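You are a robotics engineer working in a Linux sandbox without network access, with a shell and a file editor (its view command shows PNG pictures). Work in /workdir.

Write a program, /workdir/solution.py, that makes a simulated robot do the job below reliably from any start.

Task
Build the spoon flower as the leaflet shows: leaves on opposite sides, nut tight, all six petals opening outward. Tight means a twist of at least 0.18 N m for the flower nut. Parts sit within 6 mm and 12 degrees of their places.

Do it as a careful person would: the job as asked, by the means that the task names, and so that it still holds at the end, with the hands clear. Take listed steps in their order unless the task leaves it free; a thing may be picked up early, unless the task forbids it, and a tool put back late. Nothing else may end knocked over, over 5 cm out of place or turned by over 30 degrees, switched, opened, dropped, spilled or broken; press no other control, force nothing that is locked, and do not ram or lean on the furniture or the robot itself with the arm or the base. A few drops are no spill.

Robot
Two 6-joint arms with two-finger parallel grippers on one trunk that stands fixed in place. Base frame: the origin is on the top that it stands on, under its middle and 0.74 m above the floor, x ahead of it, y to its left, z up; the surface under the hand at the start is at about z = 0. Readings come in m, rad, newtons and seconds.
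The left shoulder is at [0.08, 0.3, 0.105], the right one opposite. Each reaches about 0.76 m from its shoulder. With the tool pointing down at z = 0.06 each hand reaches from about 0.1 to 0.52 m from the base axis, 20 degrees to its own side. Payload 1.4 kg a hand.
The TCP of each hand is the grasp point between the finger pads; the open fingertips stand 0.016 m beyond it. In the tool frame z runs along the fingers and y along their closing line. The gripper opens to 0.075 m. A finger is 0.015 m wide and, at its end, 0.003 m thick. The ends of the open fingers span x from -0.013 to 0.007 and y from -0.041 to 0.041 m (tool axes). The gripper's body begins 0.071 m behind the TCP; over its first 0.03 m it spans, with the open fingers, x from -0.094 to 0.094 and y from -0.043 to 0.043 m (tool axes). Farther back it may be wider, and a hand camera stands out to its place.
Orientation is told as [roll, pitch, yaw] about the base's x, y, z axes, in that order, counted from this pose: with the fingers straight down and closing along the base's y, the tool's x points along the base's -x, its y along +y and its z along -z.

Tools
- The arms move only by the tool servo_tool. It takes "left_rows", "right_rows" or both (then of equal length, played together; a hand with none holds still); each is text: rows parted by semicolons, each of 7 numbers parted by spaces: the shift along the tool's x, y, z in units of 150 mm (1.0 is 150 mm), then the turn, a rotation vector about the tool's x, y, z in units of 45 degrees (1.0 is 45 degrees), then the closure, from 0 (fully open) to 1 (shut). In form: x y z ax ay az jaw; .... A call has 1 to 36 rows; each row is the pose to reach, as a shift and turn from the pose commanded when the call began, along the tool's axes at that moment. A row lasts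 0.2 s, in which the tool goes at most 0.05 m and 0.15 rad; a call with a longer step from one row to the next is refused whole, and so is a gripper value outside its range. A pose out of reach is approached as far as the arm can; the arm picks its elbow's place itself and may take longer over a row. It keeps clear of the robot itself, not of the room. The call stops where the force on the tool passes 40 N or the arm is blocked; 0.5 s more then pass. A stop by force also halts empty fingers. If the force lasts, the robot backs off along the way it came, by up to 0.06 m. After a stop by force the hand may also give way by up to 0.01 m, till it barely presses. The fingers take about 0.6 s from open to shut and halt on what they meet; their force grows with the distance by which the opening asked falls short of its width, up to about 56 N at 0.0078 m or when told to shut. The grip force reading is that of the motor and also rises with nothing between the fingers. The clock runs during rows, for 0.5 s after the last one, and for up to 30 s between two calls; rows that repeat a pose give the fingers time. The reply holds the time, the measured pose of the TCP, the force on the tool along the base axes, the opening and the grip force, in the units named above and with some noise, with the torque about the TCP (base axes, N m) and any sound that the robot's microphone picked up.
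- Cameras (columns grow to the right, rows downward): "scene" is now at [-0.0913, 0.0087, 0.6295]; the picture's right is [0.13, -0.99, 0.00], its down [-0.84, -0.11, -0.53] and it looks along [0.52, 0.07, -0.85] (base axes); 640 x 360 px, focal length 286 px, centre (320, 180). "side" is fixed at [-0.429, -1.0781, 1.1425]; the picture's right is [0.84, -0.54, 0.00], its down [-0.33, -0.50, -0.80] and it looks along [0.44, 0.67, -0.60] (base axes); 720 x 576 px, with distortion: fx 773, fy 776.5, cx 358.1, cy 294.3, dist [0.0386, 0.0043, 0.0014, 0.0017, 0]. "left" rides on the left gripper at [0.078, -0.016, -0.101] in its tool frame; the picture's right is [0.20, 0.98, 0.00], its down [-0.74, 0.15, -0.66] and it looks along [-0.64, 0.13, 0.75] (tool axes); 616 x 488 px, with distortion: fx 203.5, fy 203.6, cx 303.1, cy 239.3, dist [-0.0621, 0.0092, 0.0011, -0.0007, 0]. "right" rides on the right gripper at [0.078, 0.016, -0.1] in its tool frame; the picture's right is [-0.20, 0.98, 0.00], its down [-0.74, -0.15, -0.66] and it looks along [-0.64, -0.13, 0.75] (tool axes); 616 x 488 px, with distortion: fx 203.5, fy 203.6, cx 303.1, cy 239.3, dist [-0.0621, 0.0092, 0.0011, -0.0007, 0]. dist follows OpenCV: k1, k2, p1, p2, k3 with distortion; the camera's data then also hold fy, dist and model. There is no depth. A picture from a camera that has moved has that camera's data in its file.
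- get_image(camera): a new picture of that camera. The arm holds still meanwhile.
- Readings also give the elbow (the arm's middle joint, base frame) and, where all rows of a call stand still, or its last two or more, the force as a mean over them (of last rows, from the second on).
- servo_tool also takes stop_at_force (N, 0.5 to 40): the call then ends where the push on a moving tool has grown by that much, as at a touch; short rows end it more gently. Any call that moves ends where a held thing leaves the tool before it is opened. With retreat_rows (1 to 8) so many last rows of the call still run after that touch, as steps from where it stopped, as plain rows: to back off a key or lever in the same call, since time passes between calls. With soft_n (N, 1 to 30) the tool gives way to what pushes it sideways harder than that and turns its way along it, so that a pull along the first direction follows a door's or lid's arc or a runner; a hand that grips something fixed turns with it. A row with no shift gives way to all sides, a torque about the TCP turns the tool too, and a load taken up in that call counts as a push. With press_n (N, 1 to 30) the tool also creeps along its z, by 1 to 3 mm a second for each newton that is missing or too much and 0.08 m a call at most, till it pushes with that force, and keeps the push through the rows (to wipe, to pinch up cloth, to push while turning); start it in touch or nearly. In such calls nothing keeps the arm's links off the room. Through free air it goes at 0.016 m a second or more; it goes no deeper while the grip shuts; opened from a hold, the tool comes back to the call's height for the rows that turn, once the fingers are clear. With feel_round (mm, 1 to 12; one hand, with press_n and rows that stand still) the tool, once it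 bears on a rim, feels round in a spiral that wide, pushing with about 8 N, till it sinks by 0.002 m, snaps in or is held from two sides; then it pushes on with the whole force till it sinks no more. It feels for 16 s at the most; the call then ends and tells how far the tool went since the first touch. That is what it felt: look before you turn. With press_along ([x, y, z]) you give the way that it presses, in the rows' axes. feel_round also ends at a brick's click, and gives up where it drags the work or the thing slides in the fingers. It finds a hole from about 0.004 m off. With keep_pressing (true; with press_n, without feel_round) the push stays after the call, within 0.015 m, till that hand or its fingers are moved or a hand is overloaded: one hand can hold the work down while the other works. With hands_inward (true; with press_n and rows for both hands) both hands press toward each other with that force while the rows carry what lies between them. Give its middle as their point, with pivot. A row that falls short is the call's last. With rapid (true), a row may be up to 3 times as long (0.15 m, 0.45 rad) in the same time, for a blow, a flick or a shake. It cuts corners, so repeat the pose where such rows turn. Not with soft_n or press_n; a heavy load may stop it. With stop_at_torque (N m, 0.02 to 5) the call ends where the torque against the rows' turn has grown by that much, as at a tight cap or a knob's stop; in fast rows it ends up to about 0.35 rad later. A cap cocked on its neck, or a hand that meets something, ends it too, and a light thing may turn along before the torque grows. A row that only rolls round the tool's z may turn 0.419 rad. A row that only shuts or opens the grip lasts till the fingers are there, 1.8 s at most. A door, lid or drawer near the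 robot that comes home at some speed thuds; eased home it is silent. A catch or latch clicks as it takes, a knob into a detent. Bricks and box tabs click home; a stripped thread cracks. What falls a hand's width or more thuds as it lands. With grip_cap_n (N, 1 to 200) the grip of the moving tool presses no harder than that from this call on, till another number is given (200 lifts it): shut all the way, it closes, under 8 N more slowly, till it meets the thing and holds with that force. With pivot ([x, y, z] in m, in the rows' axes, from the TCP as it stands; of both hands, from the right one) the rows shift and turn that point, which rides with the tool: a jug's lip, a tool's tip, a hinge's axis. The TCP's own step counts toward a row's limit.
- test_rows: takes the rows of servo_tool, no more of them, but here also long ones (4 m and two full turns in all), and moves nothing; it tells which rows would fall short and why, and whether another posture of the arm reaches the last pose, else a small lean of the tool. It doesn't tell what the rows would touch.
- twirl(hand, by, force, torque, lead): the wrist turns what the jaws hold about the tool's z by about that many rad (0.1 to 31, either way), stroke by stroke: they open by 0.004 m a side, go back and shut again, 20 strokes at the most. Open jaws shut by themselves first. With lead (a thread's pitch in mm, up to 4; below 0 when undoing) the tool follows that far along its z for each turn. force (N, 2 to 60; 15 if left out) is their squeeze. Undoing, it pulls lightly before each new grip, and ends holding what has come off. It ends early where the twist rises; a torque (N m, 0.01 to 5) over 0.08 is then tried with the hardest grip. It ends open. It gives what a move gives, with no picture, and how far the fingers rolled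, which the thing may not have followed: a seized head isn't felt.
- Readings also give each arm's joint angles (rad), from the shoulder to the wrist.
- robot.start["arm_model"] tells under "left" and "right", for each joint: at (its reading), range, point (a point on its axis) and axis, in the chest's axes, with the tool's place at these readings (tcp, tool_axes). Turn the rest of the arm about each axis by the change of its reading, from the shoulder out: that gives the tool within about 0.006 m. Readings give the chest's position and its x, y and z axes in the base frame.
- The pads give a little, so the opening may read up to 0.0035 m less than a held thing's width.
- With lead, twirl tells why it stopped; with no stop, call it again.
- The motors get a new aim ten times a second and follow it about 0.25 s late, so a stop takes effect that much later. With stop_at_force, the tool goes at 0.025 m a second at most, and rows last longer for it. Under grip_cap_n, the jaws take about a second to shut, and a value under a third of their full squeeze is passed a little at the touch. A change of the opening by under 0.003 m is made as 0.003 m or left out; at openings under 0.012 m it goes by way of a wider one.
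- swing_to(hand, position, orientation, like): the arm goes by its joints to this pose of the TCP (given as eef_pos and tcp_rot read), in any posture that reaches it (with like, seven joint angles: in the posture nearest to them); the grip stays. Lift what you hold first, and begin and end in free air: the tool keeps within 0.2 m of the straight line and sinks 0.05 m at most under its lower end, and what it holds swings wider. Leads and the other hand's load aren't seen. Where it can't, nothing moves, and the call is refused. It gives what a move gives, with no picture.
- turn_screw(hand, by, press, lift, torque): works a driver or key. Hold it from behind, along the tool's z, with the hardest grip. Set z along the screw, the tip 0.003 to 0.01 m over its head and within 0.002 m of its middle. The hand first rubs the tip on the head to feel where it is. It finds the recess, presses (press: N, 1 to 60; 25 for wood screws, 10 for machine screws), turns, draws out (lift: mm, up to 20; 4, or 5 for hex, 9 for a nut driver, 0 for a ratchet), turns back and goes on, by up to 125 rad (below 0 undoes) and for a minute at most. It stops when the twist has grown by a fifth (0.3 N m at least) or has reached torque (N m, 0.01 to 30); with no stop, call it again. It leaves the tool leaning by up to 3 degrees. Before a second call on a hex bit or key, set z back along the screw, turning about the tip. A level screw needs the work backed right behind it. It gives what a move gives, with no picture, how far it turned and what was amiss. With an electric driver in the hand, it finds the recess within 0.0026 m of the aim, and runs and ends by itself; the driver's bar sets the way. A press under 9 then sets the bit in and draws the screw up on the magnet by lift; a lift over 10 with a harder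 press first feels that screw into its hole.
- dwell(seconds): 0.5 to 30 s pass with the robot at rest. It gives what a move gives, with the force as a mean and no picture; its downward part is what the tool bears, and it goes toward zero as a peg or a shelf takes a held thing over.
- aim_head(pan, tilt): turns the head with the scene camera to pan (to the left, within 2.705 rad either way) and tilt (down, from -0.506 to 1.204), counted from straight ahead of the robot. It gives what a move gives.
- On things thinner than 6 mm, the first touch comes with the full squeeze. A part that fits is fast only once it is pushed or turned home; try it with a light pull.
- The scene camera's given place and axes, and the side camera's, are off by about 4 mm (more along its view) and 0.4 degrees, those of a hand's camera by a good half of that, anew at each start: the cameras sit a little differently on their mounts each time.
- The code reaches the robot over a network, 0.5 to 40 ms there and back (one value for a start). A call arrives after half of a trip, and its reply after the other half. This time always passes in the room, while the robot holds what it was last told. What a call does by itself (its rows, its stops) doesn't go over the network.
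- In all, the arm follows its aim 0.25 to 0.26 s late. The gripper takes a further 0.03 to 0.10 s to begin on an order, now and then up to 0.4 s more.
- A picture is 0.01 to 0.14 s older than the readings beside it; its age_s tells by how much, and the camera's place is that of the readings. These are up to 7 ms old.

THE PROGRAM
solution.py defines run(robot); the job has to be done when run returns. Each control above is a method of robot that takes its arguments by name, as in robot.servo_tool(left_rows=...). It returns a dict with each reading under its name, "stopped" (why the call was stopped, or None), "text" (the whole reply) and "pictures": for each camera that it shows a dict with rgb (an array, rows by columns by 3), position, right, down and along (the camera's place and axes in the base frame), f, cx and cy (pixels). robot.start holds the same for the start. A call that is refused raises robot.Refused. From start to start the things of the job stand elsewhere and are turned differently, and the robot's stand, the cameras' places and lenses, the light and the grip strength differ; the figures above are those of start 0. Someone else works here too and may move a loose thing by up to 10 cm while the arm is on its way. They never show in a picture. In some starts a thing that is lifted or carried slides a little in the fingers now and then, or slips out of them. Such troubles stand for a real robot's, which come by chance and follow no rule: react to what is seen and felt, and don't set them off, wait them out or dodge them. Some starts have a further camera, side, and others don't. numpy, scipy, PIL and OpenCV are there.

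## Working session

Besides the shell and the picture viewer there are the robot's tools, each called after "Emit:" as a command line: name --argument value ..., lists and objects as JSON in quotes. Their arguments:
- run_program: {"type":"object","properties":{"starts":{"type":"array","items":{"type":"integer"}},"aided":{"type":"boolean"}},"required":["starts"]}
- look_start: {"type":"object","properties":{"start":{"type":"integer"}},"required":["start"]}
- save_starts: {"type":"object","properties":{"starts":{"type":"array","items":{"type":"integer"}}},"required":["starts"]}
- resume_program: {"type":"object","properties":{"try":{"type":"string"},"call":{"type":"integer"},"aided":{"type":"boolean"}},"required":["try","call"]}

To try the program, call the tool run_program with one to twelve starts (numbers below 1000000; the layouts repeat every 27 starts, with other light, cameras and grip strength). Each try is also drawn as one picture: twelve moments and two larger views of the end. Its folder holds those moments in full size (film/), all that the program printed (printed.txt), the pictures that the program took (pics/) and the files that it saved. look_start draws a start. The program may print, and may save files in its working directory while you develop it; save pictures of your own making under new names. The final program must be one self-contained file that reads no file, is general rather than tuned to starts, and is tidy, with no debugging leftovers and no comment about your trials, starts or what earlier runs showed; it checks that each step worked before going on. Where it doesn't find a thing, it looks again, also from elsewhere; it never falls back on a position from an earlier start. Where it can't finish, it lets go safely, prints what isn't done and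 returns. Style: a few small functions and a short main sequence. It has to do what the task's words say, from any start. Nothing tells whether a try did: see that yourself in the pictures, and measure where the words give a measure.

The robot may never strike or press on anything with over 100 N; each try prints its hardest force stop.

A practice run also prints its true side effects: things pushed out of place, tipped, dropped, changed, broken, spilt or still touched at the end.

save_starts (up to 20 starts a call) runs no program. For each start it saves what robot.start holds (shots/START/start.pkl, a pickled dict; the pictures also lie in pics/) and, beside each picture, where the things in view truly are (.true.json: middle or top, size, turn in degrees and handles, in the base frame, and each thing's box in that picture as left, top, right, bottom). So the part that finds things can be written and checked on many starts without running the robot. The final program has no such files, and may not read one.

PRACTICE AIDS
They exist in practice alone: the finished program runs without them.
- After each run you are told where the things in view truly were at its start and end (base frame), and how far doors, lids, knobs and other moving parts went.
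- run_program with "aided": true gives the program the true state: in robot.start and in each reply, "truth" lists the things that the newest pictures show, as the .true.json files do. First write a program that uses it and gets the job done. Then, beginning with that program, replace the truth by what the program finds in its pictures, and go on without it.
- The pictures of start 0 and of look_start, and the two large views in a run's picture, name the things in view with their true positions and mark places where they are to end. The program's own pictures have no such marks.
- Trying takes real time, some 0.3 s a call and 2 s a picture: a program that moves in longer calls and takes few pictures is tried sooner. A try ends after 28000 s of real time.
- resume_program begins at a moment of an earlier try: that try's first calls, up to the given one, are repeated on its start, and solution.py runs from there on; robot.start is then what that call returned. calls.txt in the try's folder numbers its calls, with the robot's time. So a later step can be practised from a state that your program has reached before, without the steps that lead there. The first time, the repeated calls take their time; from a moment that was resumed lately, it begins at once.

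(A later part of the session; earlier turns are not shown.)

```bash
cd /workdir && cat src/i_find.py src/m_main.py && cat mocks.sh
```

```text
# ---------------------------------------------------------------- finding things in pictures

# Colours, as two channels less those of the bench.
COLOURS = {"bench": (0, 0), "wood": (0.34, 0.75), "green": (-0.65, 0.15), "orange": (0.8, 0.95), "yellow": (0.35, 1.5),
           "steel": (-0.07, -0.22), "slate": (-0.15, -0.48)}
STEEL = list(COLOURS).index("steel")
# Each kind of thing: its colour and the pitches in which it can lie.
KINDS = {"stand": ("slate", [0]), "stem board": ("wood", [0]), "petal board": ("wood", [0]),
         "holder": ("steel", [0, 180]), "petal": ("steel", [58, -130]), "leaf": ("green", [20, -160]),
         "sleeve": ("green", [0, 90]), "disc": ("orange", [0]), "nut": ("yellow", [0, 93, 180])}
# Turns that leave a part's outline much the same.
TWINS = {kind: [frame @ turn(axis, np.pi) @ inv(frame) for axis in "xyz"] for kind, frame in BOWLS.items()}
TWINS["holder"] = turn("z", np.array([15, 30, 45]) * DEG)
PITCH = 3 * MM


def grid(x, y, z, pitch):
    return np.stack(np.meshgrid(*[np.arange(a, b + pitch / 2, pitch) for a, b in (x, y, z)], indexing="ij"), -1)


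def bench_tone(views, cells):
    """The tone in which these pictures mostly show the cells."""
    tone = np.vstack([sample(tones(view), view.project(cells))[view.shows(view.project(cells))] for view in views])
    usual = np.median(tone, 0)
    for share in 0.6, 0.4, 0.3, 0.2, 0.2:
        usual = tone[np.argsort((abs(tone - usual) / [0.5, 0.1, 0.15]).max(1))[:int(len(tone) * share) + 1]].mean(0)
    return usual


def colours(tone, widest):
    """The number of each pixel's colour. Grey areas that are wider than any part get a number of their own."""
    label = norm(tone[:, :, None, 1:] - np.float32(list(COLOURS.values())), axis=-1).argmin(-1).astype(np.uint8)
    for ground, scale in (0, [0.3, 9, 9]), (1, [9, 9, 0.2]):    # steel mirrors the bench and the wood, but not quite
        odd = np.zeros(label.shape)
        for width in 9, 2, 1, 1:
            bare = np.float32((label == ground) & (odd < width))
            usual = cv2.blur(bare[..., None] * tone, (91, 91)) / (cv2.blur(bare, (91, 91))[..., None] + 1e-3)
            odd = norm((tone - usual) / np.float32(scale), axis=-1)
        label[(label == ground) & (odd > 1)] = STEEL
    grey = cv2.morphologyEx(np.uint8(label >= STEEL), cv2.MORPH_CLOSE, np.ones((7, 7)))
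    wide = cv2.distanceTransform(np.uint8(cv2.distanceTransform(grey, cv2.DIST_L2, 3) < widest / 2), cv2.DIST_L2, 3) < widest / 2
    label[wide & (label == STEEL)] = len(COLOURS)
    return label


def vote(view, cells, labels):
    """The label that the view sees at each cell, and how much its vote weighs."""
    pixels = view.project(cells)
    return sample(labels, pixels.round()), view.shows(pixels) / np.maximum(norm(cells - view.eye, axis=-1), 0.25) ** 3


class Votes:
    """For each small cell above the bench, the share of the cameras that see it in each colour."""

    def __init__(self, views, end):
        self.cells = grid((-0.05, 0.7), (end - 0.9, end + 0.03), (0, 0.06), PITCH).astype(np.float32)
        self.share = np.zeros((len(COLOURS),) + self.cells.shape[:-1], np.float32)
        self.weight, self.views = np.full_like(self.share[0], 10), []
        self.likely, self.checked = np.ones_like(self.weight[..., :1]), []
        cells = self.cells[30:180:3, 50:-10:3, 0]
        self.bench = {arm: bench_tone([view for view in views if view.arm is arm], cells) for arm in {v.arm for v in views}}
        for view in views:
            self.add(view)

    def add(self, view):
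        self.views.append(view)
        view.colours = colours(tones(view) - self.bench[view.arm], int(view.f[0] * 0.06 / view.eye[2]))
        lines = np.float32([cv2.pyrDown(cv2.GaussianBlur(each, (0, 0), 1.5)) for each in edge_maps(view)])
        view.lines = np.int8((lines - lines.mean(0)).clip(max=127))
        for row, cells in enumerate(self.cells.reshape(len(self.cells), -1, 3)):
            seen, weight = (each.reshape(self.weight.shape[1:]) for each in vote(view, cells, view.colours))
            weight *= seen < len(COLOURS)
            self.weight[row] += weight
            self.share[:, row] += (np.equal.outer(range(len(COLOURS)), seen) - self.share[:, row]) * (weight / self.weight[row])

    def discount(self, clutter):
        """Makes the colours count less where large things stand and on the arms' base plates."""
        spots = self.cells[..., :1, :2]
        plates = [(abs(spots - shoulder[:2]) < [0.04, 0.105]).all(-1) for shoulder in SHOULDER.values()]
        tall = cKDTree(clutter[clutter[:, 2] > 0.04, :2]).query(spots)[0] < 5 * MM
        self.likely[plates[0] | plates[1] | ndimage.binary_opening(tall, np.ones((13, 13, 1)))] = 0.25

    def at(self, colour, points):
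        index = np.moveaxis((points - self.cells[0, 0, 0]) / PITCH, -1, 0)
        return ndimage.map_coordinates(self.share[list(COLOURS).index(colour)], index, order=1, mode="nearest")

    def suit(self, kind, pitch, T, count=150):
        """How much more of its colour there is inside than around a thing in each of these poses."""
        inside, outside = (self.at(KINDS[kind][0], apply(T, points[:count])) for points in probes(kind, pitch)[1:])
        return (inside - outside).mean(-1)

    def peaks(self, kind, count):
        """Places where the kind's colour stands out in a patch of about its size."""
        size = np.sort(np.ptp(SHAPES[kind].points, axis=0))[0 if kind == "stand" else 1] / PITCH / 3.5
        share = self.share[list(COLOURS).index(KINDS[kind][0]), ..., :6 if kind in FIXTURES else None] * self.likely
        patch = ndimage.gaussian_filter(share, (size, size, 1)) - ndimage.gaussian_filter(share, (2 * size, 2 * size, 1))
        top = patch.max(2)
        i, j = np.nonzero((top == ndimage.maximum_filter(top, int(2 * size) + 1)) & (top > 0.025))
        return self.cells[i, j, patch[i, j].argmax(1)][np.argsort(-top[i, j])[:count]].astype(float)

    def tiles(self):
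        """Places all over the bench, wherever there is a trace of steel."""
        used = (ndimage.uniform_filter(self.share[STEEL, :, :, 3], 9) > 0.1) & (self.likely[..., 0] == 1)
        some = np.s_[RNG.integers(12)::12, RNG.integers(12)::12]
        return self.cells[:, :, 3][some][used[some]].astype(float)

    def nearest(self, point):
        return sorted((v for v in self.views if v.shows(v.project(point))), key=lambda v: norm(v.eye - point))[:8]


@functools.cache
def probes(kind, pitch):
    """The pose of a thing that lies at the origin in that pitch, its points just inside its outline and others just outside."""
    lying = np.eye(4) if kind in FIXTURES else resting(kind, pitch)
    skin = apply(lying, SHAPES[kind].skin)
    skin = skin[skin[:, 2] < (0.021 if kind == "stand" else 1)]
    width, seen = np.ptp(skin[:, 1]), skin[RNG.integers(len(skin), size=9000)]
    step = unit(RNG.normal(size=seen.shape) * [1, 1, 0]) * RNG.uniform(6 * MM, 6 * MM + width / 5, (len(seen), 1))
    outside = cKDTree(skin[:, :2]).query((seen + step)[:, :2])[0] > 4 * MM
    return lying, *(apply(inv(lying), points[outside][:150]) for points in (seen, seen + step))


def guess(votes, kind, pitch, place, yaw):
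    """The pose near that place and yaw that best suits the votes, and how well it does."""
    lying, inside, _ = probes(kind, pitch)
    size = np.ptp(apply(lying, inside)[:, :2], axis=0).max()
    tries = RNG.uniform(-1, 1, (300, 4)) * [size / 5, size / 5, 8 * MM, np.pi / 2] + [*place[:2], 5 * MM, yaw]
    for scale in 0.7, 0.4, 0.2, 0.1, 0:
        tries[:, 2] = tries[:, 2].clip(0, 11 * MM * (size < 0.1))
        T = shift(*tries[:, :3].T) @ turn("z", tries[:, 3]) @ lying
        merit = votes.suit(kind, pitch, T)
        order = np.argsort(-merit)
        tries = tries[order[:20]].repeat(8, 0) + RNG.normal(0, scale, (160, 4)) * [size / 12, size / 12, 8 * MM, 0.4]
    return T[order[0]], merit[order[0]]


def on_lines(views, edges, T):
    """How well these edges of a thing lie on lines in the pictures, for each of its poses."""
    points, total, count = apply(T, np.r_[edges[:, 0], edges[:, 0] + edges[:, 1] * MM]), 0, len(edges)
    for view in views:
        pixels, ahead = np.split(view.project(points), 2, 1)
        direction, shown = np.round(heading(ahead - pixels) * 8 / np.pi + 4).astype(int) % 8, view.shows(pixels)
        at = np.ravel_multi_index((direction, *np.moveaxis(np.round(pixels / 2).astype(int), -1, 0)[::-1]), view.lines.shape, "clip")
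        total, count = total + (view.lines.take(at) * shown).sum(1), count + shown.sum(1)
    return total / count / 255


def trace_petal(votes, pitch, place):
    """The pose of a petal near that place, by its sharp edges: as it mirrors what is around, its colour tells little."""
    def jolted(T, scale):
        jolts = shift(*RNG.normal(0, scale * 4 * MM, (3, len(T))))
        jolts[:, :3, :3] = Rotation.from_rotvec(RNG.normal(0, scale * 0.15, (len(T), 3))).as_matrix()
        return T @ BOWLS["petal"] @ jolts @ inv(BOWLS["petal"])

    edges, lying = SHAPES["petal"].edges, resting("petal", pitch)
    edges = edges[(edges[:, 2] * edges[:, 3]).sum(1) < 0.3]
    edges = edges[np.unique(np.round(edges[:, 0] / (6 * MM)), axis=0, return_index=True)[1]]
    spots = RNG.uniform([-22, -22, 0], [22, 22, 12], (2500, 3)) * MM + place * [1, 1, 0]
    T = jolted(shift(*spots.T) @ turn("z", RNG.uniform(0, 2 * np.pi, 2500)) @ shift(*-(lying @ BOWLS["petal"])[:2, 3]) @ lying, 0.7)
    for scale, keep in (1, 40), (0.7, 30), (0.5, 20), (0.3, 10), (0, 1):
        T = T[np.argsort(-on_lines(votes.nearest(place), edges, T) - 0.12 * votes.suit("petal", pitch, T, 40))[:keep]]
        T = np.r_[T, jolted(T.repeat(15, 0), scale)]
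    return T[0]


def examine(votes, kind, place, earlier=(), rounds=1):
    """The part of that kind that best suits the pictures of that place.
    Its score is the share of its edges that they show, and less if its colour is lacking."""
    shape, (colour, pitches), views = SHAPES[kind], KINDS[kind], votes.nearest(place)

    def best_of(poses, reaches=(5, 4, 3, 2, 2, 1.5)):
        return best_fit(shape, poses, views, [8 * MM] * 3 + [10 * DEG] * 3, reaches, loose=1.2 * MM, colour=colour)

    if kind == "petal":
        guesses, reaches = [trace_petal(votes, pitch, place) for pitch in pitches + [0]], (5,)     # it may lean on something
    else:
        guesses = [guess(votes, kind, pitch, place, yaw) for pitch in pitches for yaw in (0, np.pi)]
        guesses, reaches = [T for T, merit in guesses if merit > 0.15], (10, 8, 6, 6)
    if len(views) < 2 or not guesses:
        return Part(kind, shift(*place), 0)
    T, met = best_of(guesses, reaches + (4, 3, 2, 2, 1.5))
    for _ in range(rounds if met.mean() > 0.28 else 0):
        T, met = best_of([T, *earlier] + [T @ twin for twin in TWINS.get(kind, ())])
        jolts = RNG.normal(size=(3, 6)) * np.repeat([1.5 * MM, 5 * DEG], 3)
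        T, met = best_of([T] + [T @ shift(*shape.middle) @ twist(jolt) @ shift(*-shape.middle) for jolt in jolts])
    return Part(kind, T, met.mean() + 0.8 * min(0, votes.suit(kind, pitch_of(Part(kind, T)), T) - 0.25))


def clutter(views, things, end):
    """Points on all else that stands on the bench: columns as high as most cameras see something unknown."""
    cells = grid((0.13, 0.73), (end - 0.9, end - 0.04), (0, 0.28), 2 * PITCH).astype(np.float32)
    known = np.vstack([apply(thing.T, thing.shape.skin) for thing in things])
    against, votes = np.zeros((2,) + cells.shape[:-1], np.float32)
    for view in views:
        printed = norm(np.gradient(tones(view)[..., 0]), axis=0) > 0.04
        unknown = cv2.morphologyEx(np.uint8(printed | (view.colours > 0)), cv2.MORPH_CLOSE, np.ones((13, 13)))
        covered = np.zeros_like(unknown)
        for thing in things:
            for solid in thing.shape.solids:
                pixels = view.project(apply(thing.T, solid.points))
                cv2.fillConvexPoly(covered, cv2.convexHull(pixels.astype(np.int32)), 1)
        seen, weight = vote(view, cells, unknown & ~cv2.dilate(covered, np.ones((7, 7))))
        against, votes = against + weight * (1 - seen), votes + weight
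    filled = np.minimum.accumulate(against <= 0.3 * votes, -1)
    filled &= filled[..., 2:3] & (cKDTree(known[:, :2]).query(cells[..., :1, :2])[0] > 0.01)
    return cells[filled & ~ndimage.binary_erosion(filled)].astype(float)
# ---------------------------------------------------------------- the job

def review(world, steps):
    """Looks which of these steps are done."""
    for step in steps:
        confirm(world, step, world.stand.T @ world.built[step] if step in world.built else world.seat(step))


def free_hands(world):
    """Sets down what the hands still hold and draws them back."""
    for arm in world.arms:
        part = world.held(arm)
        if part and arm.gap < 1.2 * MM:
            world.parts.remove(part)
        elif part:
            put_away(world, arm)
    for arm in world.arms:
        world.park(arm)


def build(world):
    """Takes the steps that are left, in the leaflet's order."""
    if LEAF not in world.built:
        choose_sides(world)
    for part in world.parts[len(FIXTURES):]:
        if ease(world, part, later=True) < min(ease(world, part) - MM, -2 * MM):    # the flower would shut it off
            relocate(world, part, world.left, grasps(part.kind)[0], later=True)
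    for step in range(len(STEPS)):
        if step not in world.built:
            mount(world, step)
        if step == NUT and not world.tight:
            tighten(world)
    review(world, range(NUT + 1, len(STEPS) - 1))


def run(robot):
    world = World(robot)
    for attempt in range(10):
        try:
            if world.end is None:
                wake(world)
            free_hands(world)
            survey(world)
            review(world, world.to_do()[:attempt > 0])
            build(world)
        except (Failed, robot.Refused) as trouble:
            print(f"Trouble: {trouble}.")
        if not world.to_do():
            break
    with contextlib.suppress(Failed, robot.Refused):
        free_hands(world)
    undone = [f"{STEPS[step][0]} (step {step + 1})" for step in world.to_do()] + ["tightening the nut"] * (not world.tight)
    print("Not done: " + ", ".join(undone) if undone else "The flower is built.")
#!/bin/bash
# mocks.sh RUN... : dry runs, two at a time, from a frozen dev build
export OMP_NUM_THREADS=1; cd /workdir; python3 - <<'PY'
import build
open('/tmp/mockbuild.py','w').write(build.text('\n\n'+open('/workdir/dev2.py').read()))
PY
one(){ mkdir -p /tmp/m/$1; cd /tmp/m/$1; timeout 900 python3 /workdir/mock4.py $1 > out.txt 2>&1; }
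export -f one; printf '%s\n' "$@" | xargs -P2 -I{} bash -c 'one {}'
for r in "$@"; do echo "== $r: takes $(grep -c ' take ' /tmp/m/$r/log.txt) puts $(grep -c ' put ' /tmp/m/$r/log.txt) overs $(grep -c 'hand over' /tmp/m/$r/log.txt)"; grep -E "FAILED" /tmp/m/$r/log.txt | cut -c1-200; tail -4 /tmp/m/$r/out.txt | cut -c1-200; done
```

```bash
cd /workdir && cat src/j_survey.py
```

```text
# ---------------------------------------------------------------- looking over the bench

def bench_end(view):
    """The y of the bench's left end."""
    cells = grid((-0.05, 0.5), (-0.2, 1.1), (0, 0), 4 * MM)[:, :, 0]
    pixels = view.project(cells)
    tone, shown = sample(tones(view), pixels), view.shows(pixels)
    usual = np.median(tone[shown & (abs(cells) < 0.2).all(-1)], 0)
    bare = shown & (abs(tone - usual) < [0.55, 0.1, 0.15]).all(-1)
    label = cv2.connectedComponents(bare.astype(np.uint8))[1]
    bare &= np.bincount(label.ravel())[label] > 400
    return cells[0, np.flatnonzero(bare.sum(0) > 8)[-1], 1]


def wake(world):
    """Lifts both hands and finds the bench's end, which the left arm may hide in any one picture."""
    world.robot.aim_head(pan=0.4, tilt=1.05)
    views = [world.look()]
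    for arm in world.arms:
        if abs(arm.q[0]) > 0.4:         # turned aside, it may reach past the bench, so it first draws in
            arm.travel(np.r_[arm.q[0], np.array([-15, 107, 85]) * DEG, arm.q[4:]])
        arm.travel(FOLDED + [arm.q[0].clip(-0.4, 0.4), 0, 0, 0, 0, 0])
    views.append(world.look())
    world.left.travel(FOLDED - [0.4, 0, 0, 0, 0, 0])
    world.end = max(bench_end(view) for view in views + [world.look()])
    world.limits[1, 1] = world.end + 0.045


def outlooks(arm, points, distances, rises):
    """Random hand poses in reach, and their cameras, that look down on one of the points from those distances and slopes."""
    def draw(low, high):
        return RNG.uniform(low, high, 30000)

    camera = (shift(*RNG.choice(points, 30000).T) @ turn("z", draw(-np.pi, np.pi)) @ turn("y", np.arccos(-draw(*rises)))
              @ shift(z=-np.exp(draw(*np.log(distances)))) @ turn("z", draw(-np.pi, np.pi))
              @ turn("x", draw(-0.3, 0.7)) @ turn("y", draw(-0.7, 0.7)))
    camera = camera[slack(arm.joints(camera @ inv(arm.mount()))) > 0.12]
    return camera @ inv(arm.mount()), camera


def in_sight(arm, cameras, targets, margin):
    """Which targets lie in the picture of each camera pose, by that margin beside the arm's own hand."""
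    P = apply(inv(cameras), targets)
    shown = (abs(P[..., :2]) + 2 * margin < [1.3, 1.05] * P[..., 2:]).all(-1)
    for solid in hand_solids(arm.gap):
        shown[shown] = ~solid.hides(arm.mount()[:3, 3], apply(arm.mount(), P[shown]), margin)
    return shown


def lookouts(world, arm, targets, count, covered, height):
    """Hand poses that show the targets from near by, above all those that are little covered so far."""
    hand, camera = outlooks(arm, targets, (height - 0.07, 0.42), (0.7, 1))
    q, eye = arm.joints(hand), camera[:, :3, 3]
    good = np.flatnonzero((camera[:, 2, 2] < -0.55) & (abs(eye[:, 2] - height) < 0.09) & (hand[:, 2, 3] > height - 0.11))[:2500]
    good = good[world.space(arm, alone=True).clearance(q[good], arm.gap) > 15 * MM]
    q, hand, eye = q[good], hand[good], eye[good, None]
    worth = in_sight(arm, camera[good], targets, 5 * MM) * eye[..., 2] / np.maximum(norm(targets - eye, axis=-1), height) ** 5
    chosen = []
    for _ in range(count if len(good) else 0):
        best = np.log(20 + covered + worth).sum(1).argmax()
        chosen.append(best)
        covered += worth[best]
        worth[norm(eye - eye[best], axis=(1, 2)) < 0.08] *= 0.2
    return hand[sorted(chosen, key=lambda i: q[i, 5])]


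def tour(world, counts, height, used=()):
    """So many pictures of the work place by each hand's camera, from about that height, to add to those already used."""
    targets = grid((0.02, 0.62), (world.end - 0.76, world.end), (0, 0), 0.05).reshape(-1, 3)
    targets = targets[cKDTree(world.clutter).query(targets)[0] > 0.02]
    views, covered = [], np.zeros(len(targets))
    for view in used:
        covered += view.shows(view.project(targets)) * view.eye[2] / np.maximum(norm(targets - view.eye, axis=1), height) ** 5
    for arm, count in zip((world.right, world.left), counts):
        for T in lookouts(world, arm, targets, count, covered, height):
            with contextlib.suppress(Failed):
                world.move(arm, T)
                views.append(world.look(arm))
        world.park(arm)
    return views


def high_tour(world):
    """A tour on which the hands keep above all that may stand on the bench."""
    for arm in world.arms:
        world.park(arm)
    top = world.stand.shape.points[:, 2].max() + 6 * MM
    world.clutter = np.vstack([world.clutter, grid((0.26, 0.54), (-0.8, 1), (top, top), 0.01).reshape(-1, 3),
                               grid((0.54, 0.8), (-0.8, 1), (0.2, 0.28), 0.01).reshape(-1, 3)])
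    return tour(world, (10, 13), 0.27)


def viewpoint(space, point, eyes, rises, size):
    """The hand pose from which the camera adds most to what these eyes tell of a thing of that size at the point.
    It looks down at a slope between the rises. Returns the doubt that is left and the pose."""
    def told(eye):
        ray = unit(point - eye)
        return (np.eye(3) - ray[:, :, None] * ray[:, None]) / np.maximum(norm(point - eye, axis=1), 0.1 + size)[:, None, None] ** 2

    arm = space.arm
    hand, camera = outlooks(arm, [point], (0.09 + size, 0.5), rises)
    good = in_sight(arm, camera, point, 20 * MM)[:, 0]
    hand, eye = hand[good], camera[good, :3, 3]
    doubt = np.trace(inv(told(np.reshape(eyes, (-1, 3))).sum(0) + told(eye) + 5 * np.eye(3)), axis1=1, axis2=2)
    for some in np.array_split(np.argsort(doubt), 1 + len(doubt) // 100):
        sight = point + unit(eye[some] - point)[:, None] * np.arange(size, 0.09 + size, 2 * MM)[:, None]
        some = some[space.tree.query(sight)[0].min(1) > 3 * MM]
        for i in some[space.clearance(arm.joints(hand[some]), arm.gap) > 10 * MM]:
            if apart(np.c_[np.linspace(point, eye[i], 60), np.zeros(60)], space.other) > 3 * MM:
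                return doubt[i], hand[i]
    return np.inf, None


def look_closer(world, point, count, rises, size, used=()):
    """Near pictures of a point from different sides, and from others than those already used."""
    views = []
    for _ in range(count):
        eyes = [view.eye for view in [*used, *views]]
        doubt, T, arm = min(((*viewpoint(world.space(arm, alone=True), point, eyes, rises, size), arm) for arm in world.arms),
                            key=first)
        with contextlib.suppress(Failed):
            if T is not None:
                world.move(arm, T)
                if apart(np.c_[np.linspace(point, (T @ arm.mount())[:3, 3], 30), np.full(30, size)], world.space(arm).other) < 0:
                    world.park(world.other(arm))
                views.append(world.look(arm))
    return views


def find_fixtures(world, views):
    """Finds the stand and the boards, and by them the errors of the arms. The boards are much alike, so both ways are tried."""
    def score(kind, T):
        return np.concatenate([evidence(SHAPES[kind], T, view, 2)[2] for view in views]).mean()

    votes, poses, trials = Votes(views, world.end), [], []
    for kind in FIXTURES:
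        places = [p for p in votes.peaks(kind, 8) if all(norm(p[:2] - T[:2, 3]) > 0.1 for T in poses)]
        T, merit = max((guess(votes, kind, 0, p, yaw) for p in places for yaw in (0, np.pi / 2)),
                       key=lambda each: each[1], default=(None, 0))
        if merit < 0.15:
            raise Failed(f"the {kind} is not in sight")
        poses.append(T)
    for reaches in (50, 40, 30, 24, 18), (24, 18):
        things = [Part(kind, T) for kind, T in zip(FIXTURES, poses)]
        calibrate(world, views, things, reaches + (12, 8, 4, 3, 2))
        for thing in things:
            thing.score, thing.T = max(((score(thing.kind, T), T) for T in thing.T @ turn("z", [0, np.pi])), key=first)
        trials.append(things)
        poses = [things[k].T for k in (0, 2, 1)]
    things = max(trials, key=lambda things: sum(thing.score for thing in things))
    calibrate(world, views, things, (18, 12, 8, 6, 4, 3, 2, 2))
    if min(score(thing.kind, thing.T) for thing in things) < 0.42:
        raise Failed("the pictures of the stand and the boards do not agree")
    return things


def missing(world, kind):
    return sum(STEPS[step][0] == kind for step in world.to_do()) - len(world.loose(kind))


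def find_parts(world, votes, kind, places, earlier):
    """Adds the missing parts of a kind that lie at these places or where they were seen earlier.
    Doubtful ones are looked at again from near by."""
    def is_new(part, others):
        alike = [apply(p.T, p.shape.skin) for p in others if p.kind == "stand" or KINDS[p.kind][0] == KINDS[kind][0]]
        skin = apply(part.T, part.shape.skin)
        return (cKDTree(np.vstack(alike)).query(skin)[0] < 4 * MM).mean() < 0.35 and skin[:, 2].mean() > 0 > skin[:, 2].min() - 0.03

    def by_score(parts):
        return sorted(parts, key=lambda part: -part.score)

    def away(place, parts):
        return all(norm(place - part.middle) > 0.025 for part in parts if part.kind == kind)

    found = []
    guesses = [examine(votes, kind, part.middle, [part.T]) for part in earlier if part.kind == kind and away(part.middle, world.parts)]
    guesses += [examine(votes, kind, place) for place in places if away(place, world.parts + votes.checked)]
    for part in by_score(guesses):
        if sum(each.score > 0.52 for each in found) < missing(world, kind) and part.score > 0.28 and is_new(part, world.parts + found):
            if part.score < 0.62:
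                for view in look_closer(world, part.middle, 2, (0.55, 1), 0.04):
                    votes.add(view)
                part = examine(votes, kind, part.middle, [part.T], 3)
                if part.score < 0.36:
                    votes.checked.append(part)
            if all(norm(part.middle - each.middle) > 0.01 for each in found):
                found.append(part)
    for part in by_score(found):
        if missing(world, kind) and part.score > 0.42 and is_new(part, world.parts):
            world.parts.append(part)


def find_loose(world, votes, earlier):
    """Finds the parts for the steps that are left. While some are missing, it looks from further places."""
    for attempt in range(3):
        for view in tour(world, (3, 8), 0.19, votes.views):
            votes.add(view)
        for kind in "holder", "petal", "leaf", "sleeve", "disc", "nut":
            if missing(world, kind):
                find_parts(world, votes, kind, votes.peaks(kind, 2 * len(world.loose(kind)) + 2 * missing(world, kind) + 6 + 6 * attempt), earlier)
        if missing(world, "petal"):
            find_parts(world, votes, "petal", votes.tiles(), [])
        if len(world.parts) == len(FIXTURES) + len(world.to_do()):
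            break


def flats(stand, views):
    """How far the stem's flats are turned in the stand's frame, by the steps in tone across the stem."""
    turns, cells = np.arange(-30, 30) * DEG, grid((0, 0), (-7 * MM, 7 * MM), (0.135, 0.166), 0.1 * MM)[0]
    merit = np.zeros(len(turns))
    for view in views:
        eye = apply(inv(stand), view.eye)[0]
        strip = sample(tones(view), view.project(apply(stand @ turn("z", heading(eye)), cells)))
        step = np.sqrt(np.median(norm(np.gradient(ndimage.uniform_filter1d(strip, 30, 1), axis=0), axis=-1), 1))
        step -= ndimage.gaussian_filter1d(step, 8)
        angles = wrap(turns - heading(eye), np.pi / 3)[:, None] + np.array([-90, -30, 30, 90]) * DEG
        corners = np.sin(angles) / (1 / (4.65 * MM) - np.cos(angles) / norm(eye[:2]))
        alone = np.minimum(np.diff(corners, prepend=-1), np.diff(corners, append=1)).clip(max=MM) / (2 * MM) + 0.5
        shifts = np.linspace(-MM, MM, 21)[:, None, None]
        merit += (alone * np.interp(corners + shifts, cells[:, 0, 1], step)).sum(-1).max(0)
    return turns[merit.argmax()]


def by_leaves(stand, votes):
    """How far the stand is turned in its frame, by where the pictures show its leaves."""
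    turns, skin = np.arange(-180, 180, 2) * DEG, stand.shape.skin
    blades = skin[(norm(skin[:, :2], axis=1) > 0.035) & (abs(skin[:, 2] - 0.1) < 0.055)][::20]
    points = apply(stand.T @ turn("z", turns), blades)
    seen = [vote(view, points, view.colours) for view in votes.views]
    return turns[sum(weight * (label == list(COLOURS).index("green")) for label, weight in seen).sum(1).argmax()]


def level(part):
    """Takes a part that seems nearly to lie as it would on level ground to do just that."""
    up = turn("y", pitch_of(part) * DEG)[2, :3]
    lean = np.cross(up, part.T[2, :3])
    if norm(lean) * np.ptp(part.shape.points, axis=0).max() < 4 * MM:
        part.T = part.T @ shift(*part.shape.middle) @ twist(np.r_[0, 0, 0, lean]) @ shift(*-part.shape.middle)


def survey(world):
    """Looks over the bench and finds the stand, the loose parts and all that is in the way."""
    stand, known, views = world.stand, world.stand.T, high_tour(world)
    things = find_fixtures(world, views)
    votes = Votes(views, world.end)
    stand.T = shift(*things[0].T[:2, 3]) @ turn("z", heading(stand.T[:3, 0]))
    if LEAF in world.built:
        stand.T = stand.T @ turn("z", by_leaves(stand, votes))
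    earlier, world.parts = world.parts, [stand] + things[1:]
    world.clutter = clutter(views, world.parts, world.end)
    votes.discount(world.clutter)
    world.limits[0, 2] = 0.045          # till the loose parts are known, the hands keep above them
    find_loose(world, votes, earlier)
    near = look_closer(world, apply(stand.T, [0, 0, 0.16])[0], 4, (0.1, 0.6), 0.035 if HOLDER in world.built else 0.012)
    world.limits[0, 2] = -1
    calibrate(world, votes.views + near, world.parts, (12, 10, 8, 6, 4, 3, 2, 2, 1.5))
    for part in world.parts[len(FIXTURES):]:
        level(part)
    yaw = heading(stand.T[:3, 0])
    if LEAF not in world.built:
        yaw = wrap(yaw + flats(stand.T, near) + np.pi / 2, np.pi / 3) - np.pi / 2
    stand.T = shift(*stand.T[:3, 3]) @ turn("z", yaw)
    if LEAF in world.built and (abs(untwist(inv(known) @ stand.T)) < np.repeat([3 * MM, 10 * DEG], 3)).all():
        stand.T = known
    world.clutter = clutter(views, world.parts, world.end)
```

```bash
cd /workdir && cat t40.py t48.py t49.py mock4.py; ls runs | tail -12; ls runs/056_start55
```

```text
"""ease of all parts in dumps or (by truth) in layouts"""
from show import *
from truth import things
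def comps(sp,q,gap):
    hand, links = body(sp.arm, q, gap)
    fingers, bulk = np.split(hand, [2 * len(FINGER_BALLS)], -2)
    whole= np.concatenate([hand[..., COARSE, :], links], -2) 
    inside = np.minimum(whole[..., :3] - sp.limits[0], sp.limits[1] - whole[..., :3]).min(-1) - whole[..., 3]
    return np.stack([sp.free(bulk)-8*MM, sp.free(links)-8*MM, guard_room(sp.arm.side,q,gap)-6*MM, apart(links[..., 5:, :], TRUNK)-8*MM, inside.min(-1)-8*MM, sp.free(fingers),(slack(q)/DEG-2)*.4*MM],-1)
def why(w,p,n=2,later=False):
    for arm in w.arms:
        sp=w.space(arm,[p],alone=True,later=later)
        for ch in grasps(p.kind)+grasps(p.kind,False):
            P=p.T@ch.poses; C=np.min([comps(sp,arm.joints(shift(z=l)@P),ch.width+SPARE) for l in (0,LIFT/3,LIFT)],0)
            for i in np.argsort(-C.min(1))[:n]:
                if C[i].min()>-0.02: print('   ',arm.side,ch.width,'bulk links guard linkT inside fing slack',(C[i]/MM).clip(-99,99).round(),'tilt',round(np.arccos(-P[i,2,2])/DEG),'q',(arm.joints(P[i])/DEG).round())
def layout(s):
    """world from the truth alone"""
    w=world(); w.built={}; T=list(things(s)); st=[t for t in T if t['name']=='flower stand'][0]; w.end=st['centre'][1]+0.305; w.limits[1,1]=w.end+0.045; w.tight=False
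    for f in glob.glob(f'runs/05[02]_start*/survey0.pkl'):
        if int(f.split('start')[1].split('/')[0])%27==s: T+=pickle.load(open(f,'rb'))['truth']
    w.stand=Part('stand',shift(*st['centre'][:2])@turn('z',-np.pi/2)); w.parts=[w.stand]
    for n,k in ('stem parts board','stem board'),('petal board','petal board'):
        t=[t for t in T if t['name']==n]
        w.parts.append(Part(k,shift(*t[0]['centre'][:2])@turn('z',t[0]['yaw']*DEG) if t else shift(-1,0,0)))
    for t in T:
        if t['name'] in NAME and all(norm(p.middle-t['centre'])>0.006 for p in w.parts): k,P=truth_pose(t); w.parts.append(Part(k,shift(z=MM)@P))
    x,y=st['centre'][:2]; w.clutter=np.vstack([grid((x+0.2+z*0.35,x+0.2+z*0.35),(y-0.21,y+0.21),(z,z),0.006).reshape(-1,3) for z in np.arange(0,0.265,0.006)]); return w
if __name__=='__main__':
    for r in sys.argv[1:]:
        w=restore(pickle.load(open(folder_of(r)+'/survey0.pkl','rb'))) if '_' in r else layout(int(r)); E=[ease(w,p) for p in w.parts[3:]]; print(r,(np.array(E)/MM).round(),flush=True)
        for p,e in zip(w.parts[3:],E):
            if e<-0.008: print('  ',p.kind,(p.middle/MM).round(),round(e/MM) if e>-1 else None); why(w,p)
"""top view of dumps: t48.py FILE..."""
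from show import *
def top(w,k=900):
    im=np.full((int(.75*k),int(1.3*k),3),255,np.uint8); px=lambda P:np.c_[(w.end+0.1-P[:,1])*k,(0.72-P[:,0])*k].astype(int)
    for P in w.clutter[np.argsort(w.clutter[:,2])]:
        cv2.circle(im,tuple(px(P[None])[0].tolist()),2,(int(220-P[2]*700),)*3,-1)
    for p in w.parts:
        for q in px(apply(p.T,p.shape.skin[::3])): cv2.circle(im,tuple(q.tolist()),1,dict(leaf=(0,160,0),sleeve=(0,160,0),petal=(200,0,0),stand=(0,0,0),nut=(0,200,200),disc=(0,100,255),holder=(200,0,200)).get(p.kind,(150,200,230)),-1)
    for y in .3,-.3: a,b=px(np.array([[.013,y-.113],[.107,y+.113]])); cv2.rectangle(im,tuple(a.tolist()),tuple(b.tolist()),0)
    cv2.circle(im,tuple(px(np.zeros((1,2)))[0].tolist()),int(.057*k),0); cv2.line(im,(int(.1*k),0),(int(.1*k),2000),(0,0,255))
    return im
if __name__=='__main__': mont([top(restore(pickle.load(open(f,'rb'))),700) for f in sys.argv[1:]],2,'/workdir/v/a.png',1,[f.split('/')[-2] for f in sys.argv[1:]])
from t27 import *
for run in sys.argv[1:]:
    w,V=prep(run); x0,y0=w.stand.T[:2,3]; G=[cv2.GaussianBlur(np.log(v.rgb.mean(2,dtype=np.float32)+10),(0,0),1.5) for v in w.first]; G=[g-cv2.GaussianBlur(g,(0,0),8) for g in G]
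    uv=grid((-0.18,0.18),(0.01,0.2),(0,0),0.004).reshape(-1,3); R=[]
    for x in np.arange(0.14,0.24,0.004):
        for lean in np.arange(0,45,2.5):
            P=np.c_[x0+x+uv[:,1]*np.tan(lean*DEG),y0+uv[:,0],uv[:,1]]; px=[v.project(P) for v in w.first]; m=np.array([v.shows(p) for v,p in zip(w.first,px)]); I=np.array([sample(g,p) for g,p in zip(G,px)])*m
            R.append((((I.sum(0)**2-(I**2).sum(0)).sum())/((I**2).sum(0)*(m.sum(0)-1)).sum(),round(x,3),lean))
    C=w.clutter; C=C[(abs(C[:,1]-y0)<0.1)&(C[:,0]>x0+0.1)]
    print(run,np.array(sorted(R)[::-1][:3]).round(3).tolist(),'hull front',[round(np.median([c[:,0].min() for y in np.unique(C[:,1]) if len(c:=C[(C[:,1]==y)&(abs(C[:,2]-z)<0.003)])])-x0,3) for z in (0.012,0.06,0.12,0.18,0.24)])
"""full-flow dry run from a survey dump, with perception stubbed: python3 mock4.py 039_start17"""
import sys,runpy,os,time,pickle; sys.path.insert(0,'/workdir')
from mock import Mock
import numpy as np
folder=sys.argv[1]; s=int(folder.split('start')[1]); m=Mock(s%27); G=runpy.run_path('/tmp/mockbuild.py'); G=G['run'].__globals__
S=pickle.load(open(f'/workdir/runs/{folder}/survey0.pkl','rb')); m.truth=S['truth']
def survey(w):
    if w.parts: print('second survey'); sys.exit()
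    w.clutter=S['clutter']; w.parts=[G['Part'](k,T,s) for k,T,s,*_ in S['parts']]; w.stand=w.parts[0]; w.stand.T=G['shift'](*w.stand.T[:3,3])@G['turn']('z',-np.pi/2)
    for a,e in zip(w.arms,S['errors']): a.errors=e
G['survey']=survey; G['bench_end']=lambda v:S['end']; G['fit']=lambda shape,T,*a,**k:(T,np.full(9,.8))
G['Arm'].press=lambda s,T,p,f:s.send([s.joints(G['shift'](z=-0.004)@T)]*3)
_fs=G['firm_stroke']; G['firm_stroke']=lambda *a:(_fs(*a),0.3)[1]
G['swung']=lambda T,*a:[T]
_st=m.servo_tool
def servo(**k):
    r=_st(**k); w=G['WORLD'][0]
    for a in w.arms:
        if a.jaw==1: m.gap[a.side]=r[a.side+'_finger_gap']=W.get(a.side,0.025)
    if 'stop_at_torque' in k:
        W['n']=W.get('n',0)+1
        if W['n']>4: r['stopped']='torque'
    return r
m.servo_tool=servo; W={}
_c=G['close_on']
def close_on(w,a,p,pose,width): W[a.side]=width; _c(w,a,p,pose,width)
G['close_on']=close_on
import cProfile; t=time.time(); cProfile.runctx('G["run"](m)',globals(),{},'prof'); print('calls',m.calls,'sim',m.t,'real',time.time()-t)
import resource; print('MB',resource.getrusage(0).ru_maxrss//1024)
053_start21
054_start21
055_start5
056_start54
056_start55
056_start57
056_start59
056_start62
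056_start65
056_start71
056_start73
056_start78
calls.txt
film
film.png
log.txt
pics
printed.txt
solution.py
survey0.pkl
view0.pkl
view1.pkl
view10.pkl
view11.pkl
view12.pkl
view13.pkl
view14.pkl
view15.pkl
view16.pkl
view17.pkl
view18.pkl
view19.pkl
view2.pkl
view20.pkl
view21.pkl
view22.pkl
view23.pkl
view24.pkl
view25.pkl
view26.pkl
view27.pkl
view28.pkl
view29.pkl
view3.pkl
view30.pkl
view31.pkl
view32.pkl
view33.pkl
view34.pkl
view35.pkl
view36.pkl
view37.pkl
view38.pkl
view39.pkl
view4.pkl
view5.pkl
view6.pkl
view7.pkl
view8.pkl
view9.pkl
```

```bash
cd /workdir && export OMP_NUM_THREADS=1 && timeout 200 python3 t48.py runs/056_start55/survey0.pkl runs/056_start65/survey0.pkl runs/052_start33/survey0.pkl runs/056_start59/survey0.pkl && cat t27.py
```

```text
"""cache of calibrated first-two-tour views per run: prep(run) -> w,V,Q(votes),truth poses"""
from show import *
import re
def prep(run,more=0):
    f=folder_of(run); c=f'/tmp/prep_{run}.pkl'; S=pickle.load(open(f+'/survey0.pkl','rb')); w=world(); w.built={}; w.end=S['end']; V=[]
    ends=[int(m) for m in re.findall(r' v(\d+) +tour',open(f+'/log.txt').read())]
    for n in range(1,ends[1]+more):
        p,a,b,e=pickle.load(open(f'{f}/view{n}.pkl','rb'))[:4]
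        if not a: continue
        arm=getattr(w,a[0]); arm.play,arm.gap=a[1:]
        if n>=ends[0]: arm.errors=e
        V.append(View(dict(p,rgb=cv2.imdecode(p['rgb'],1)),arm,b)); V[-1].n=n
        if n==ends[0]-1:
            if not os.path.exists(c):
                things=find_fixtures(w,V); pickle.dump(([a.errors for a in w.arms],[v.noise for v in V],[(p.kind,p.T) for p in things]),open(c,'wb'))
            E,N,P=pickle.load(open(c,'rb'))
            for a,e in zip(w.arms,E): a.errors=e
            for v,x in zip(V,N): v.noise=x; v.place()
            w.parts=[Part(*p) for p in P]; w.stand=w.parts[0]; w.first=list(V)
    w.clutter=S['clutter']; w.final=[Part(k,T,s) for k,T,s,*_ in S['parts']]
    st=[t for t in S['truth'] if t['name']=='flower stand'][0]; off=w.stand.T[:3,3]-st['centre']; off[2]=0.001; w.true=[]; w.off=off
    for t in sorted(S['truth'],key=lambda t:t['n']):
        if t['name'] in NAME:
            k,T=truth_pose(t); p=Part(k,shift(*off)@T)
            if all(norm(p.middle-q.middle)>0.004 for q in w.true): w.true.append(p)
    return w,V
if __name__=='__main__':
    for run in sys.argv[1:]:
        w,V=prep(run); print(run,w.off/MM,(w.final[0].T-w.stand.T)[:3,3]/MM,len(V),len(w.true),[round(float(np.mean([x for v in w.first for x in evidence(p.shape,p.T,v,2)[2]])),2) for p in w.parts],flush=True)
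```

View /workdir/v/a.png

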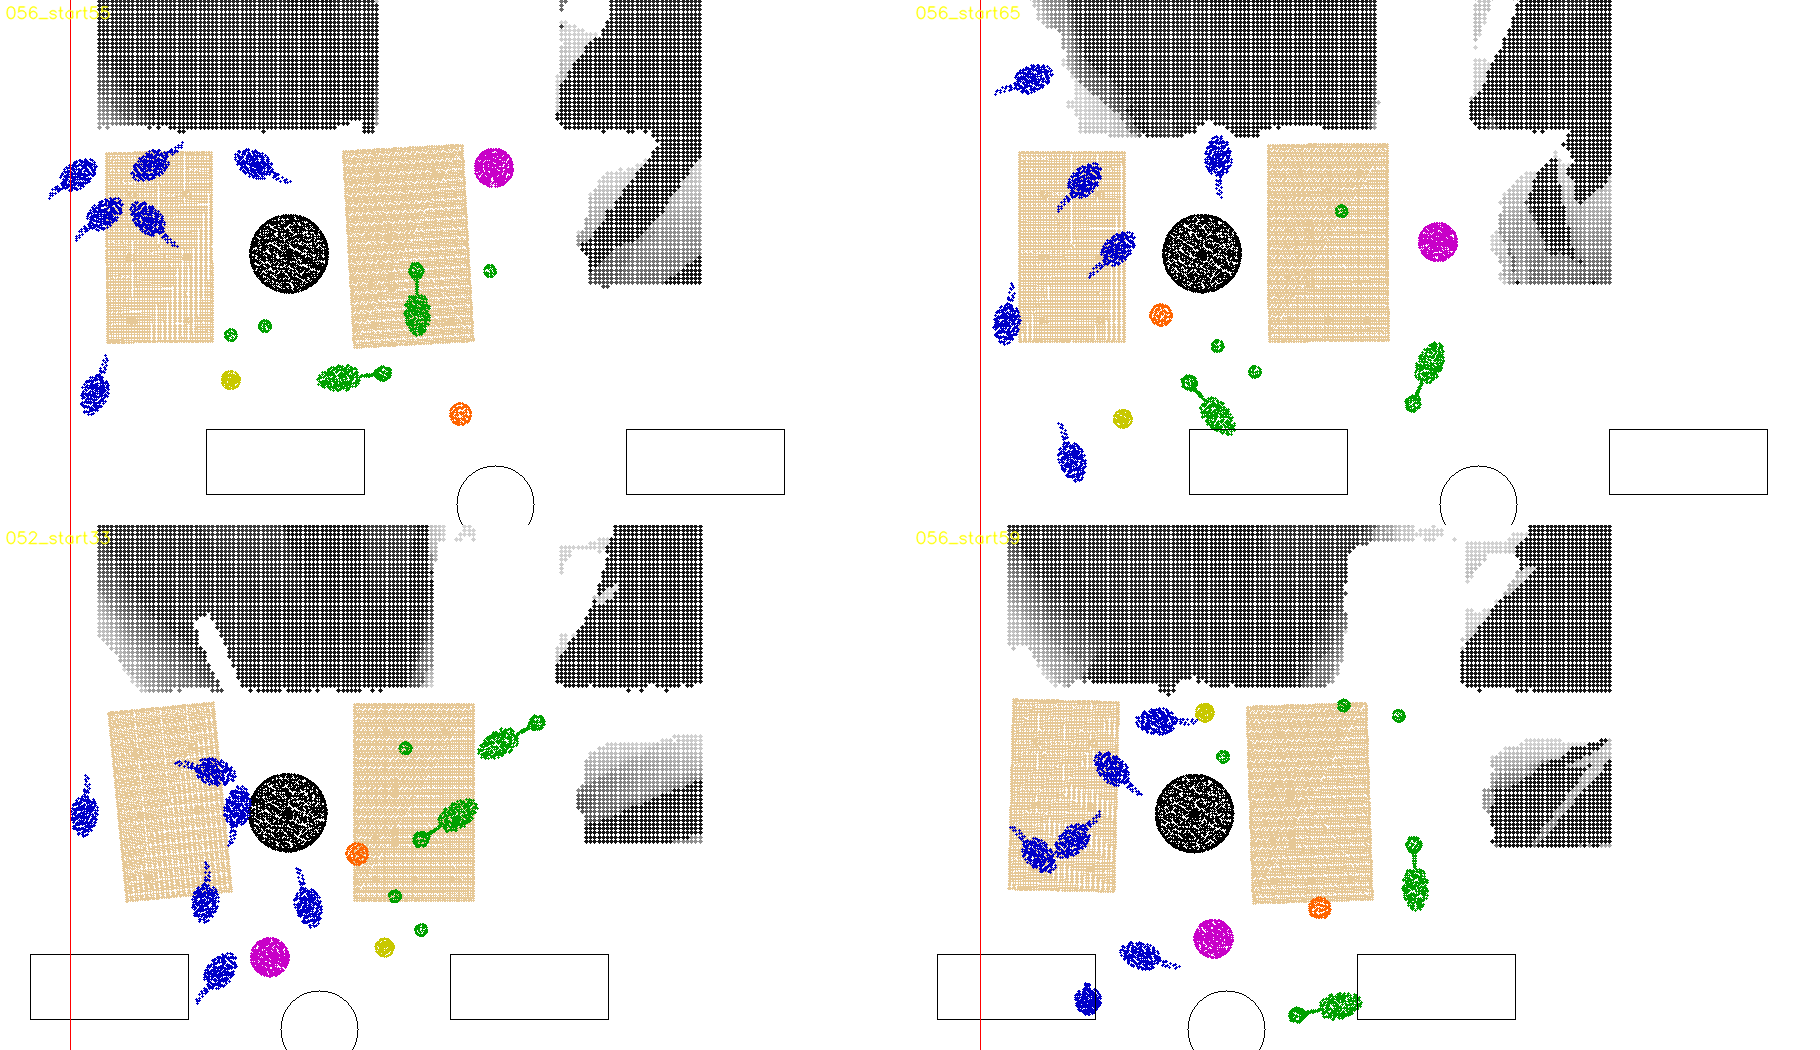

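```bash
cd /workdir && cp -r src old/src_v10 && cat data.py | head -40; cat show.py | head -12; cat src/c_shapes.py | sed -n 60,137p
```

```text
"""offline replay of survey records"""
from core import *
import pickle,glob,os,time
NAME={'stem sleeve':'sleeve','spoon leaf':'leaf','petal holder':'holder','centre disc':'disc','flower nut':'nut','spoon petal':'petal'}
def truth_pose(t):
    k=NAME[t['name']]; return k,shift(*t['centre'])@turn('z',t['yaw']*DEG)@turn('y',t['tilt']*DEG)@shift(*-SHAPES[k].middle)
def world():
    w=World.__new__(World); w.robot=None; w.arms=[]
    for side in('left','right'):
        a=Arm.__new__(Arm); a.side=side; a.errors,a.play,a.gap,a.bias=ERROR_MEAN.copy(),np.zeros(6),0.075,np.zeros(6); a.q=FOLDED+[0.4 if side=='left' else -0.4,0,0,0,0,0]; w.arms.append(a)
    w.left,w.right=w.arms; w.parts=[]; w.stand=None; w.limits=np.array([[-0.35,-0.8,-1],[0.9,0.9,2]]); w.clutter=np.array([[0,0,-1.]]); return w
def load(s,cal=True):
    f=sorted(glob.glob(f'/workdir/runs/*_start{s}/survey.pkl'))[-1]; rec,truth,end=pickle.load(open(f,'rb')); w=world(); w.end=end; w.limits[1,1]=end+0.045; V=[]
    for p,a,b in rec:
        arm=None
        if a: arm=getattr(w,a[0]); arm.play,arm.gap=a[1:]
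        V.append(View(dict(p,rgb=cv2.imdecode(p['rgb'],1)),arm,b))
    w.scene=V.pop(0); w.ages=[p.get('age_s') for p,a,b in rec[1:]]
    return w,V,truth
def kind(t): return NAME.get(t['name'],t['name'].replace(' parts','').replace('flower ',''))
def calibrated(s):
    """cached: views calibrated on stand and boards"""
    w,V,truth=load(s); f=f'/tmp/cal{s}.pkl'
    if not os.path.exists(f):
        FLAT=np.array([0.03,0.03,1e-4,1e-4,1e-4,0.2]); Q=Votes(V,w.end); things=[]
        for k in('stand','stem board','petal board'):
            G=[guess(Q,k,0,p,0) for p in Q.peaks(k) if all(norm((p-t.middle)[:2])>0.1 for t in things)]; T,m=max(G,key=lambda g:g[1]); T[2,3]=0
            p=Part(k,T); p.spread=FLAT; things.append(p)
        calibrate(w.arms,V,things,(50,40,30,24,18,12,8,6,4,3,2,2,1.5))
        pickle.dump(([a.errors for a in w.arms],[v.noise for v in V],[(p.kind,p.T) for p in things]),open(f,'wb'))
    E,N,P=pickle.load(open(f,'rb'))
    for a,e in zip(w.arms,E): a.errors=e
    for v,n in zip(V,N): v.noise=n; v.place()
    w.parts=[Part(*p) for p in P]; w.stand=w.parts[0]
    return w,V,truth
def ortho(V,P,far=0.5):
    S=[]
    for v in V:
        px=v.project(P); im=sample(v.rgb,px).astype(np.float16); im[~v.shows(px)|(norm(P-v.eye,axis=-1)>far)]=np.nan; S.append(im)
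    S=np.sort(np.array(S),0); n=(S[...,:1]==S[...,:1]).sum(0); return np.nan_to_num(np.take_along_axis(S,(n//2)[None].clip(max=len(S)-1),0)[0])[...,::-1].astype(np.uint8)
"""overlay the world's belief on recorded views: show.py RUN first last [half] [cols]; each view is drawn with the state recorded at the following view"""
from data import *
from viz import crop
from mont import mont
import sys
def load_view(folder,n):
    p,a,b,e,S=pickle.load(open(f'{folder}/view{n}.pkl','rb')); w=restore(S); arm=a and getattr(w,a[0])
    v=View(dict(p,rgb=cv2.imdecode(p['rgb'],1)),arm,b); v.n=n
    for q in w.parts:
        if q.arm: q.T=q.arm.pose@q.hold
    return w,v
def folder_of(r): return glob.glob(f'/workdir/runs/{r}')[0]
FINGER = np.array([(6.5, 0, 16), (-8.5, 0, 16), (6.5, 3, 16), (-8.5, 3, 16), (6.5, 0, -70), (6.5, 23, -70),
                   (-85, 0, -70), (-85, 23, -70)], float)
PALM = Solid(box((-105, 5), (-45, 45), (-110, -68)), 20)
WRIST = Solid(drum(31, -200, -105, 12) - [44, 0, 0], 20)


@functools.lru_cache(64)
def hand_solids(gap):
    finger = FINGER + [0, gap / 2 / MM, 0]
    return [Solid(finger, 20), Solid(finger * [1, -1, 1], 20), PALM, WRIST]


class Shape:
    """A thing: convex solids and the rims of the holes in their tops."""

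    def __init__(self, solids, rims=()):
        self.solids = [Solid(points) for points in solids]
        self.points = np.vstack([s.points for s in self.solids])
        lids = [Solid(np.r_[rim, rim - [0, 0, 10]], 1.5).edges for rim in rims]
        self.middle = (self.points.min(0) + self.points.max(0)) / 2
        self.skin = np.vstack([s.skin() for s in self.solids])
        self.edges = np.vstack([s.edges for s in self.solids] + [e[(abs(e[:, 1, 2]) < 0.5) & (e[:, 0, 2] > e[:, 0, 2].mean())]
                                                                 for e in lids])

    def joined(self, other, T):
        """The same with another shape on it in that pose."""
        both = copy.copy(self)
        edges = other.edges @ T[:3, :3].T + np.outer([1, 0, 0, 0], T[:3, 3])
        both.solids, both.edges = self.solids + [solid.placed(T) for solid in other.solids], np.r_[self.edges, edges]
        both.points, both.skin = np.r_[self.points, apply(T, other.points)], np.r_[self.skin, apply(T, other.skin)]
        return both

    def near(self, point, radius):
        """The same with only the edges around that point."""
        piece = copy.copy(self)
        piece.edges = self.edges[norm(self.edges[:, 0] - point, axis=1) < radius]
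        return piece


def bar(p, q, width, thickness):
    """A bar between two points (x, z)."""
    across = unit(np.array([q[1] - p[1], 0, p[0] - q[0]])) * thickness / 2
    return [np.array([x, y, z]) + side * across for x, z in (p, q) for y in (-width / 2, width / 2) for side in (-1, 1)]


def bowl(frame, length, width, egg):
    """A spoon's bowl with its rim in the frame's x-y plane."""
    x, y, _ = ring(1, 0, 36).T
    rim = np.c_[x * length / 2, y * width / 2 * (1 - egg * x), 0 * x]
    return apply(frame, np.vstack([rim * k - [0, 0, 8.3 * (1 - k ** 2.2)] for k in (1, 0.85, 0.6, 0.25)]) * MM) / MM


def hexagon(radius, low, high):
    """A six-sided prism with a flat toward x."""
    return drum(radius, low, high, 6, np.pi / 6)


def six(points):
    return list(apply(turn("z", np.arange(6) * np.pi / 3), points))


BOWLS = {"leaf": shift(0.0593, 0, 0.0293) @ turn("y", -32 * DEG), "petal": shift(0.0238, 0, 0.0539) @ turn("y", -50.7 * DEG)}
PEGS = (-110, -55), (-110, 0), (-110, 55), (-50, 55), (20, 55), (100, -45), (100, 40)
SHAPES = {
    "stand": Shape([np.r_[drum(55, 0, 16, 48), ring(52, 20, 48)], hexagon(4.65, 20, 169), np.r_[drum(3.9, 169, 188), ring(3, 189)]]),
    "petal board": Shape([box((-135, 135), (-75, 75), (1.5, 9))]
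                         + [box((x - 3, x + 3), (y - 5, y + 5), (10, 22.5)) for x in (-105, -15, 75) for y in (-40, 40)]),
    "stem board": Shape([box((-140, 140), (-85, 85), (1.5, 9))] + [box((x - 12, x + 12), (23, 31), (10, 19.5)) for x in (-50, 20)]
                        + [drum(3.5, 10, 22, 12) + [x, y, 0] for x, y in PEGS]),
    "sleeve": Shape([drum(8, 0, 36)], [ring(5.2, 36)]),
    "leaf": Shape([hexagon(10.4, 0, 12), bar((9, 3.8), (33.5, 12.8), 6, 2), bowl(BOWLS["leaf"], 63.5, 35.7, 0.16)],
                  [ring(4.8, 12, 6, np.pi / 6)]),
    "holder": Shape([drum(26.8, 0, 4.4, 36), hexagon(12.5, 4, 18)] + six(box((17.8, 24.2), (-5.3, 5.3), (4.3, 18.3))),
                    [ring(4.8, 18, 6, np.pi / 6)]),
    "disc": Shape([drum(15, 0, 8, 36)], [ring(4.5, 8)]),
    "nut": Shape([drum(7.8, 0, 13), np.r_[drum(12.5, 14, 25), drum(11.5, 13, 26)]], [ring(4, 26)]),
    "petal": Shape([box((-1, 1), (-3.2, 3.2), (0, 24.8)), bar((0, 24.8), (7.3, 32.8), 6.2, 1.8), bowl(BOWLS["petal"], 57.7, 36.7, 0.14)]),
}
```

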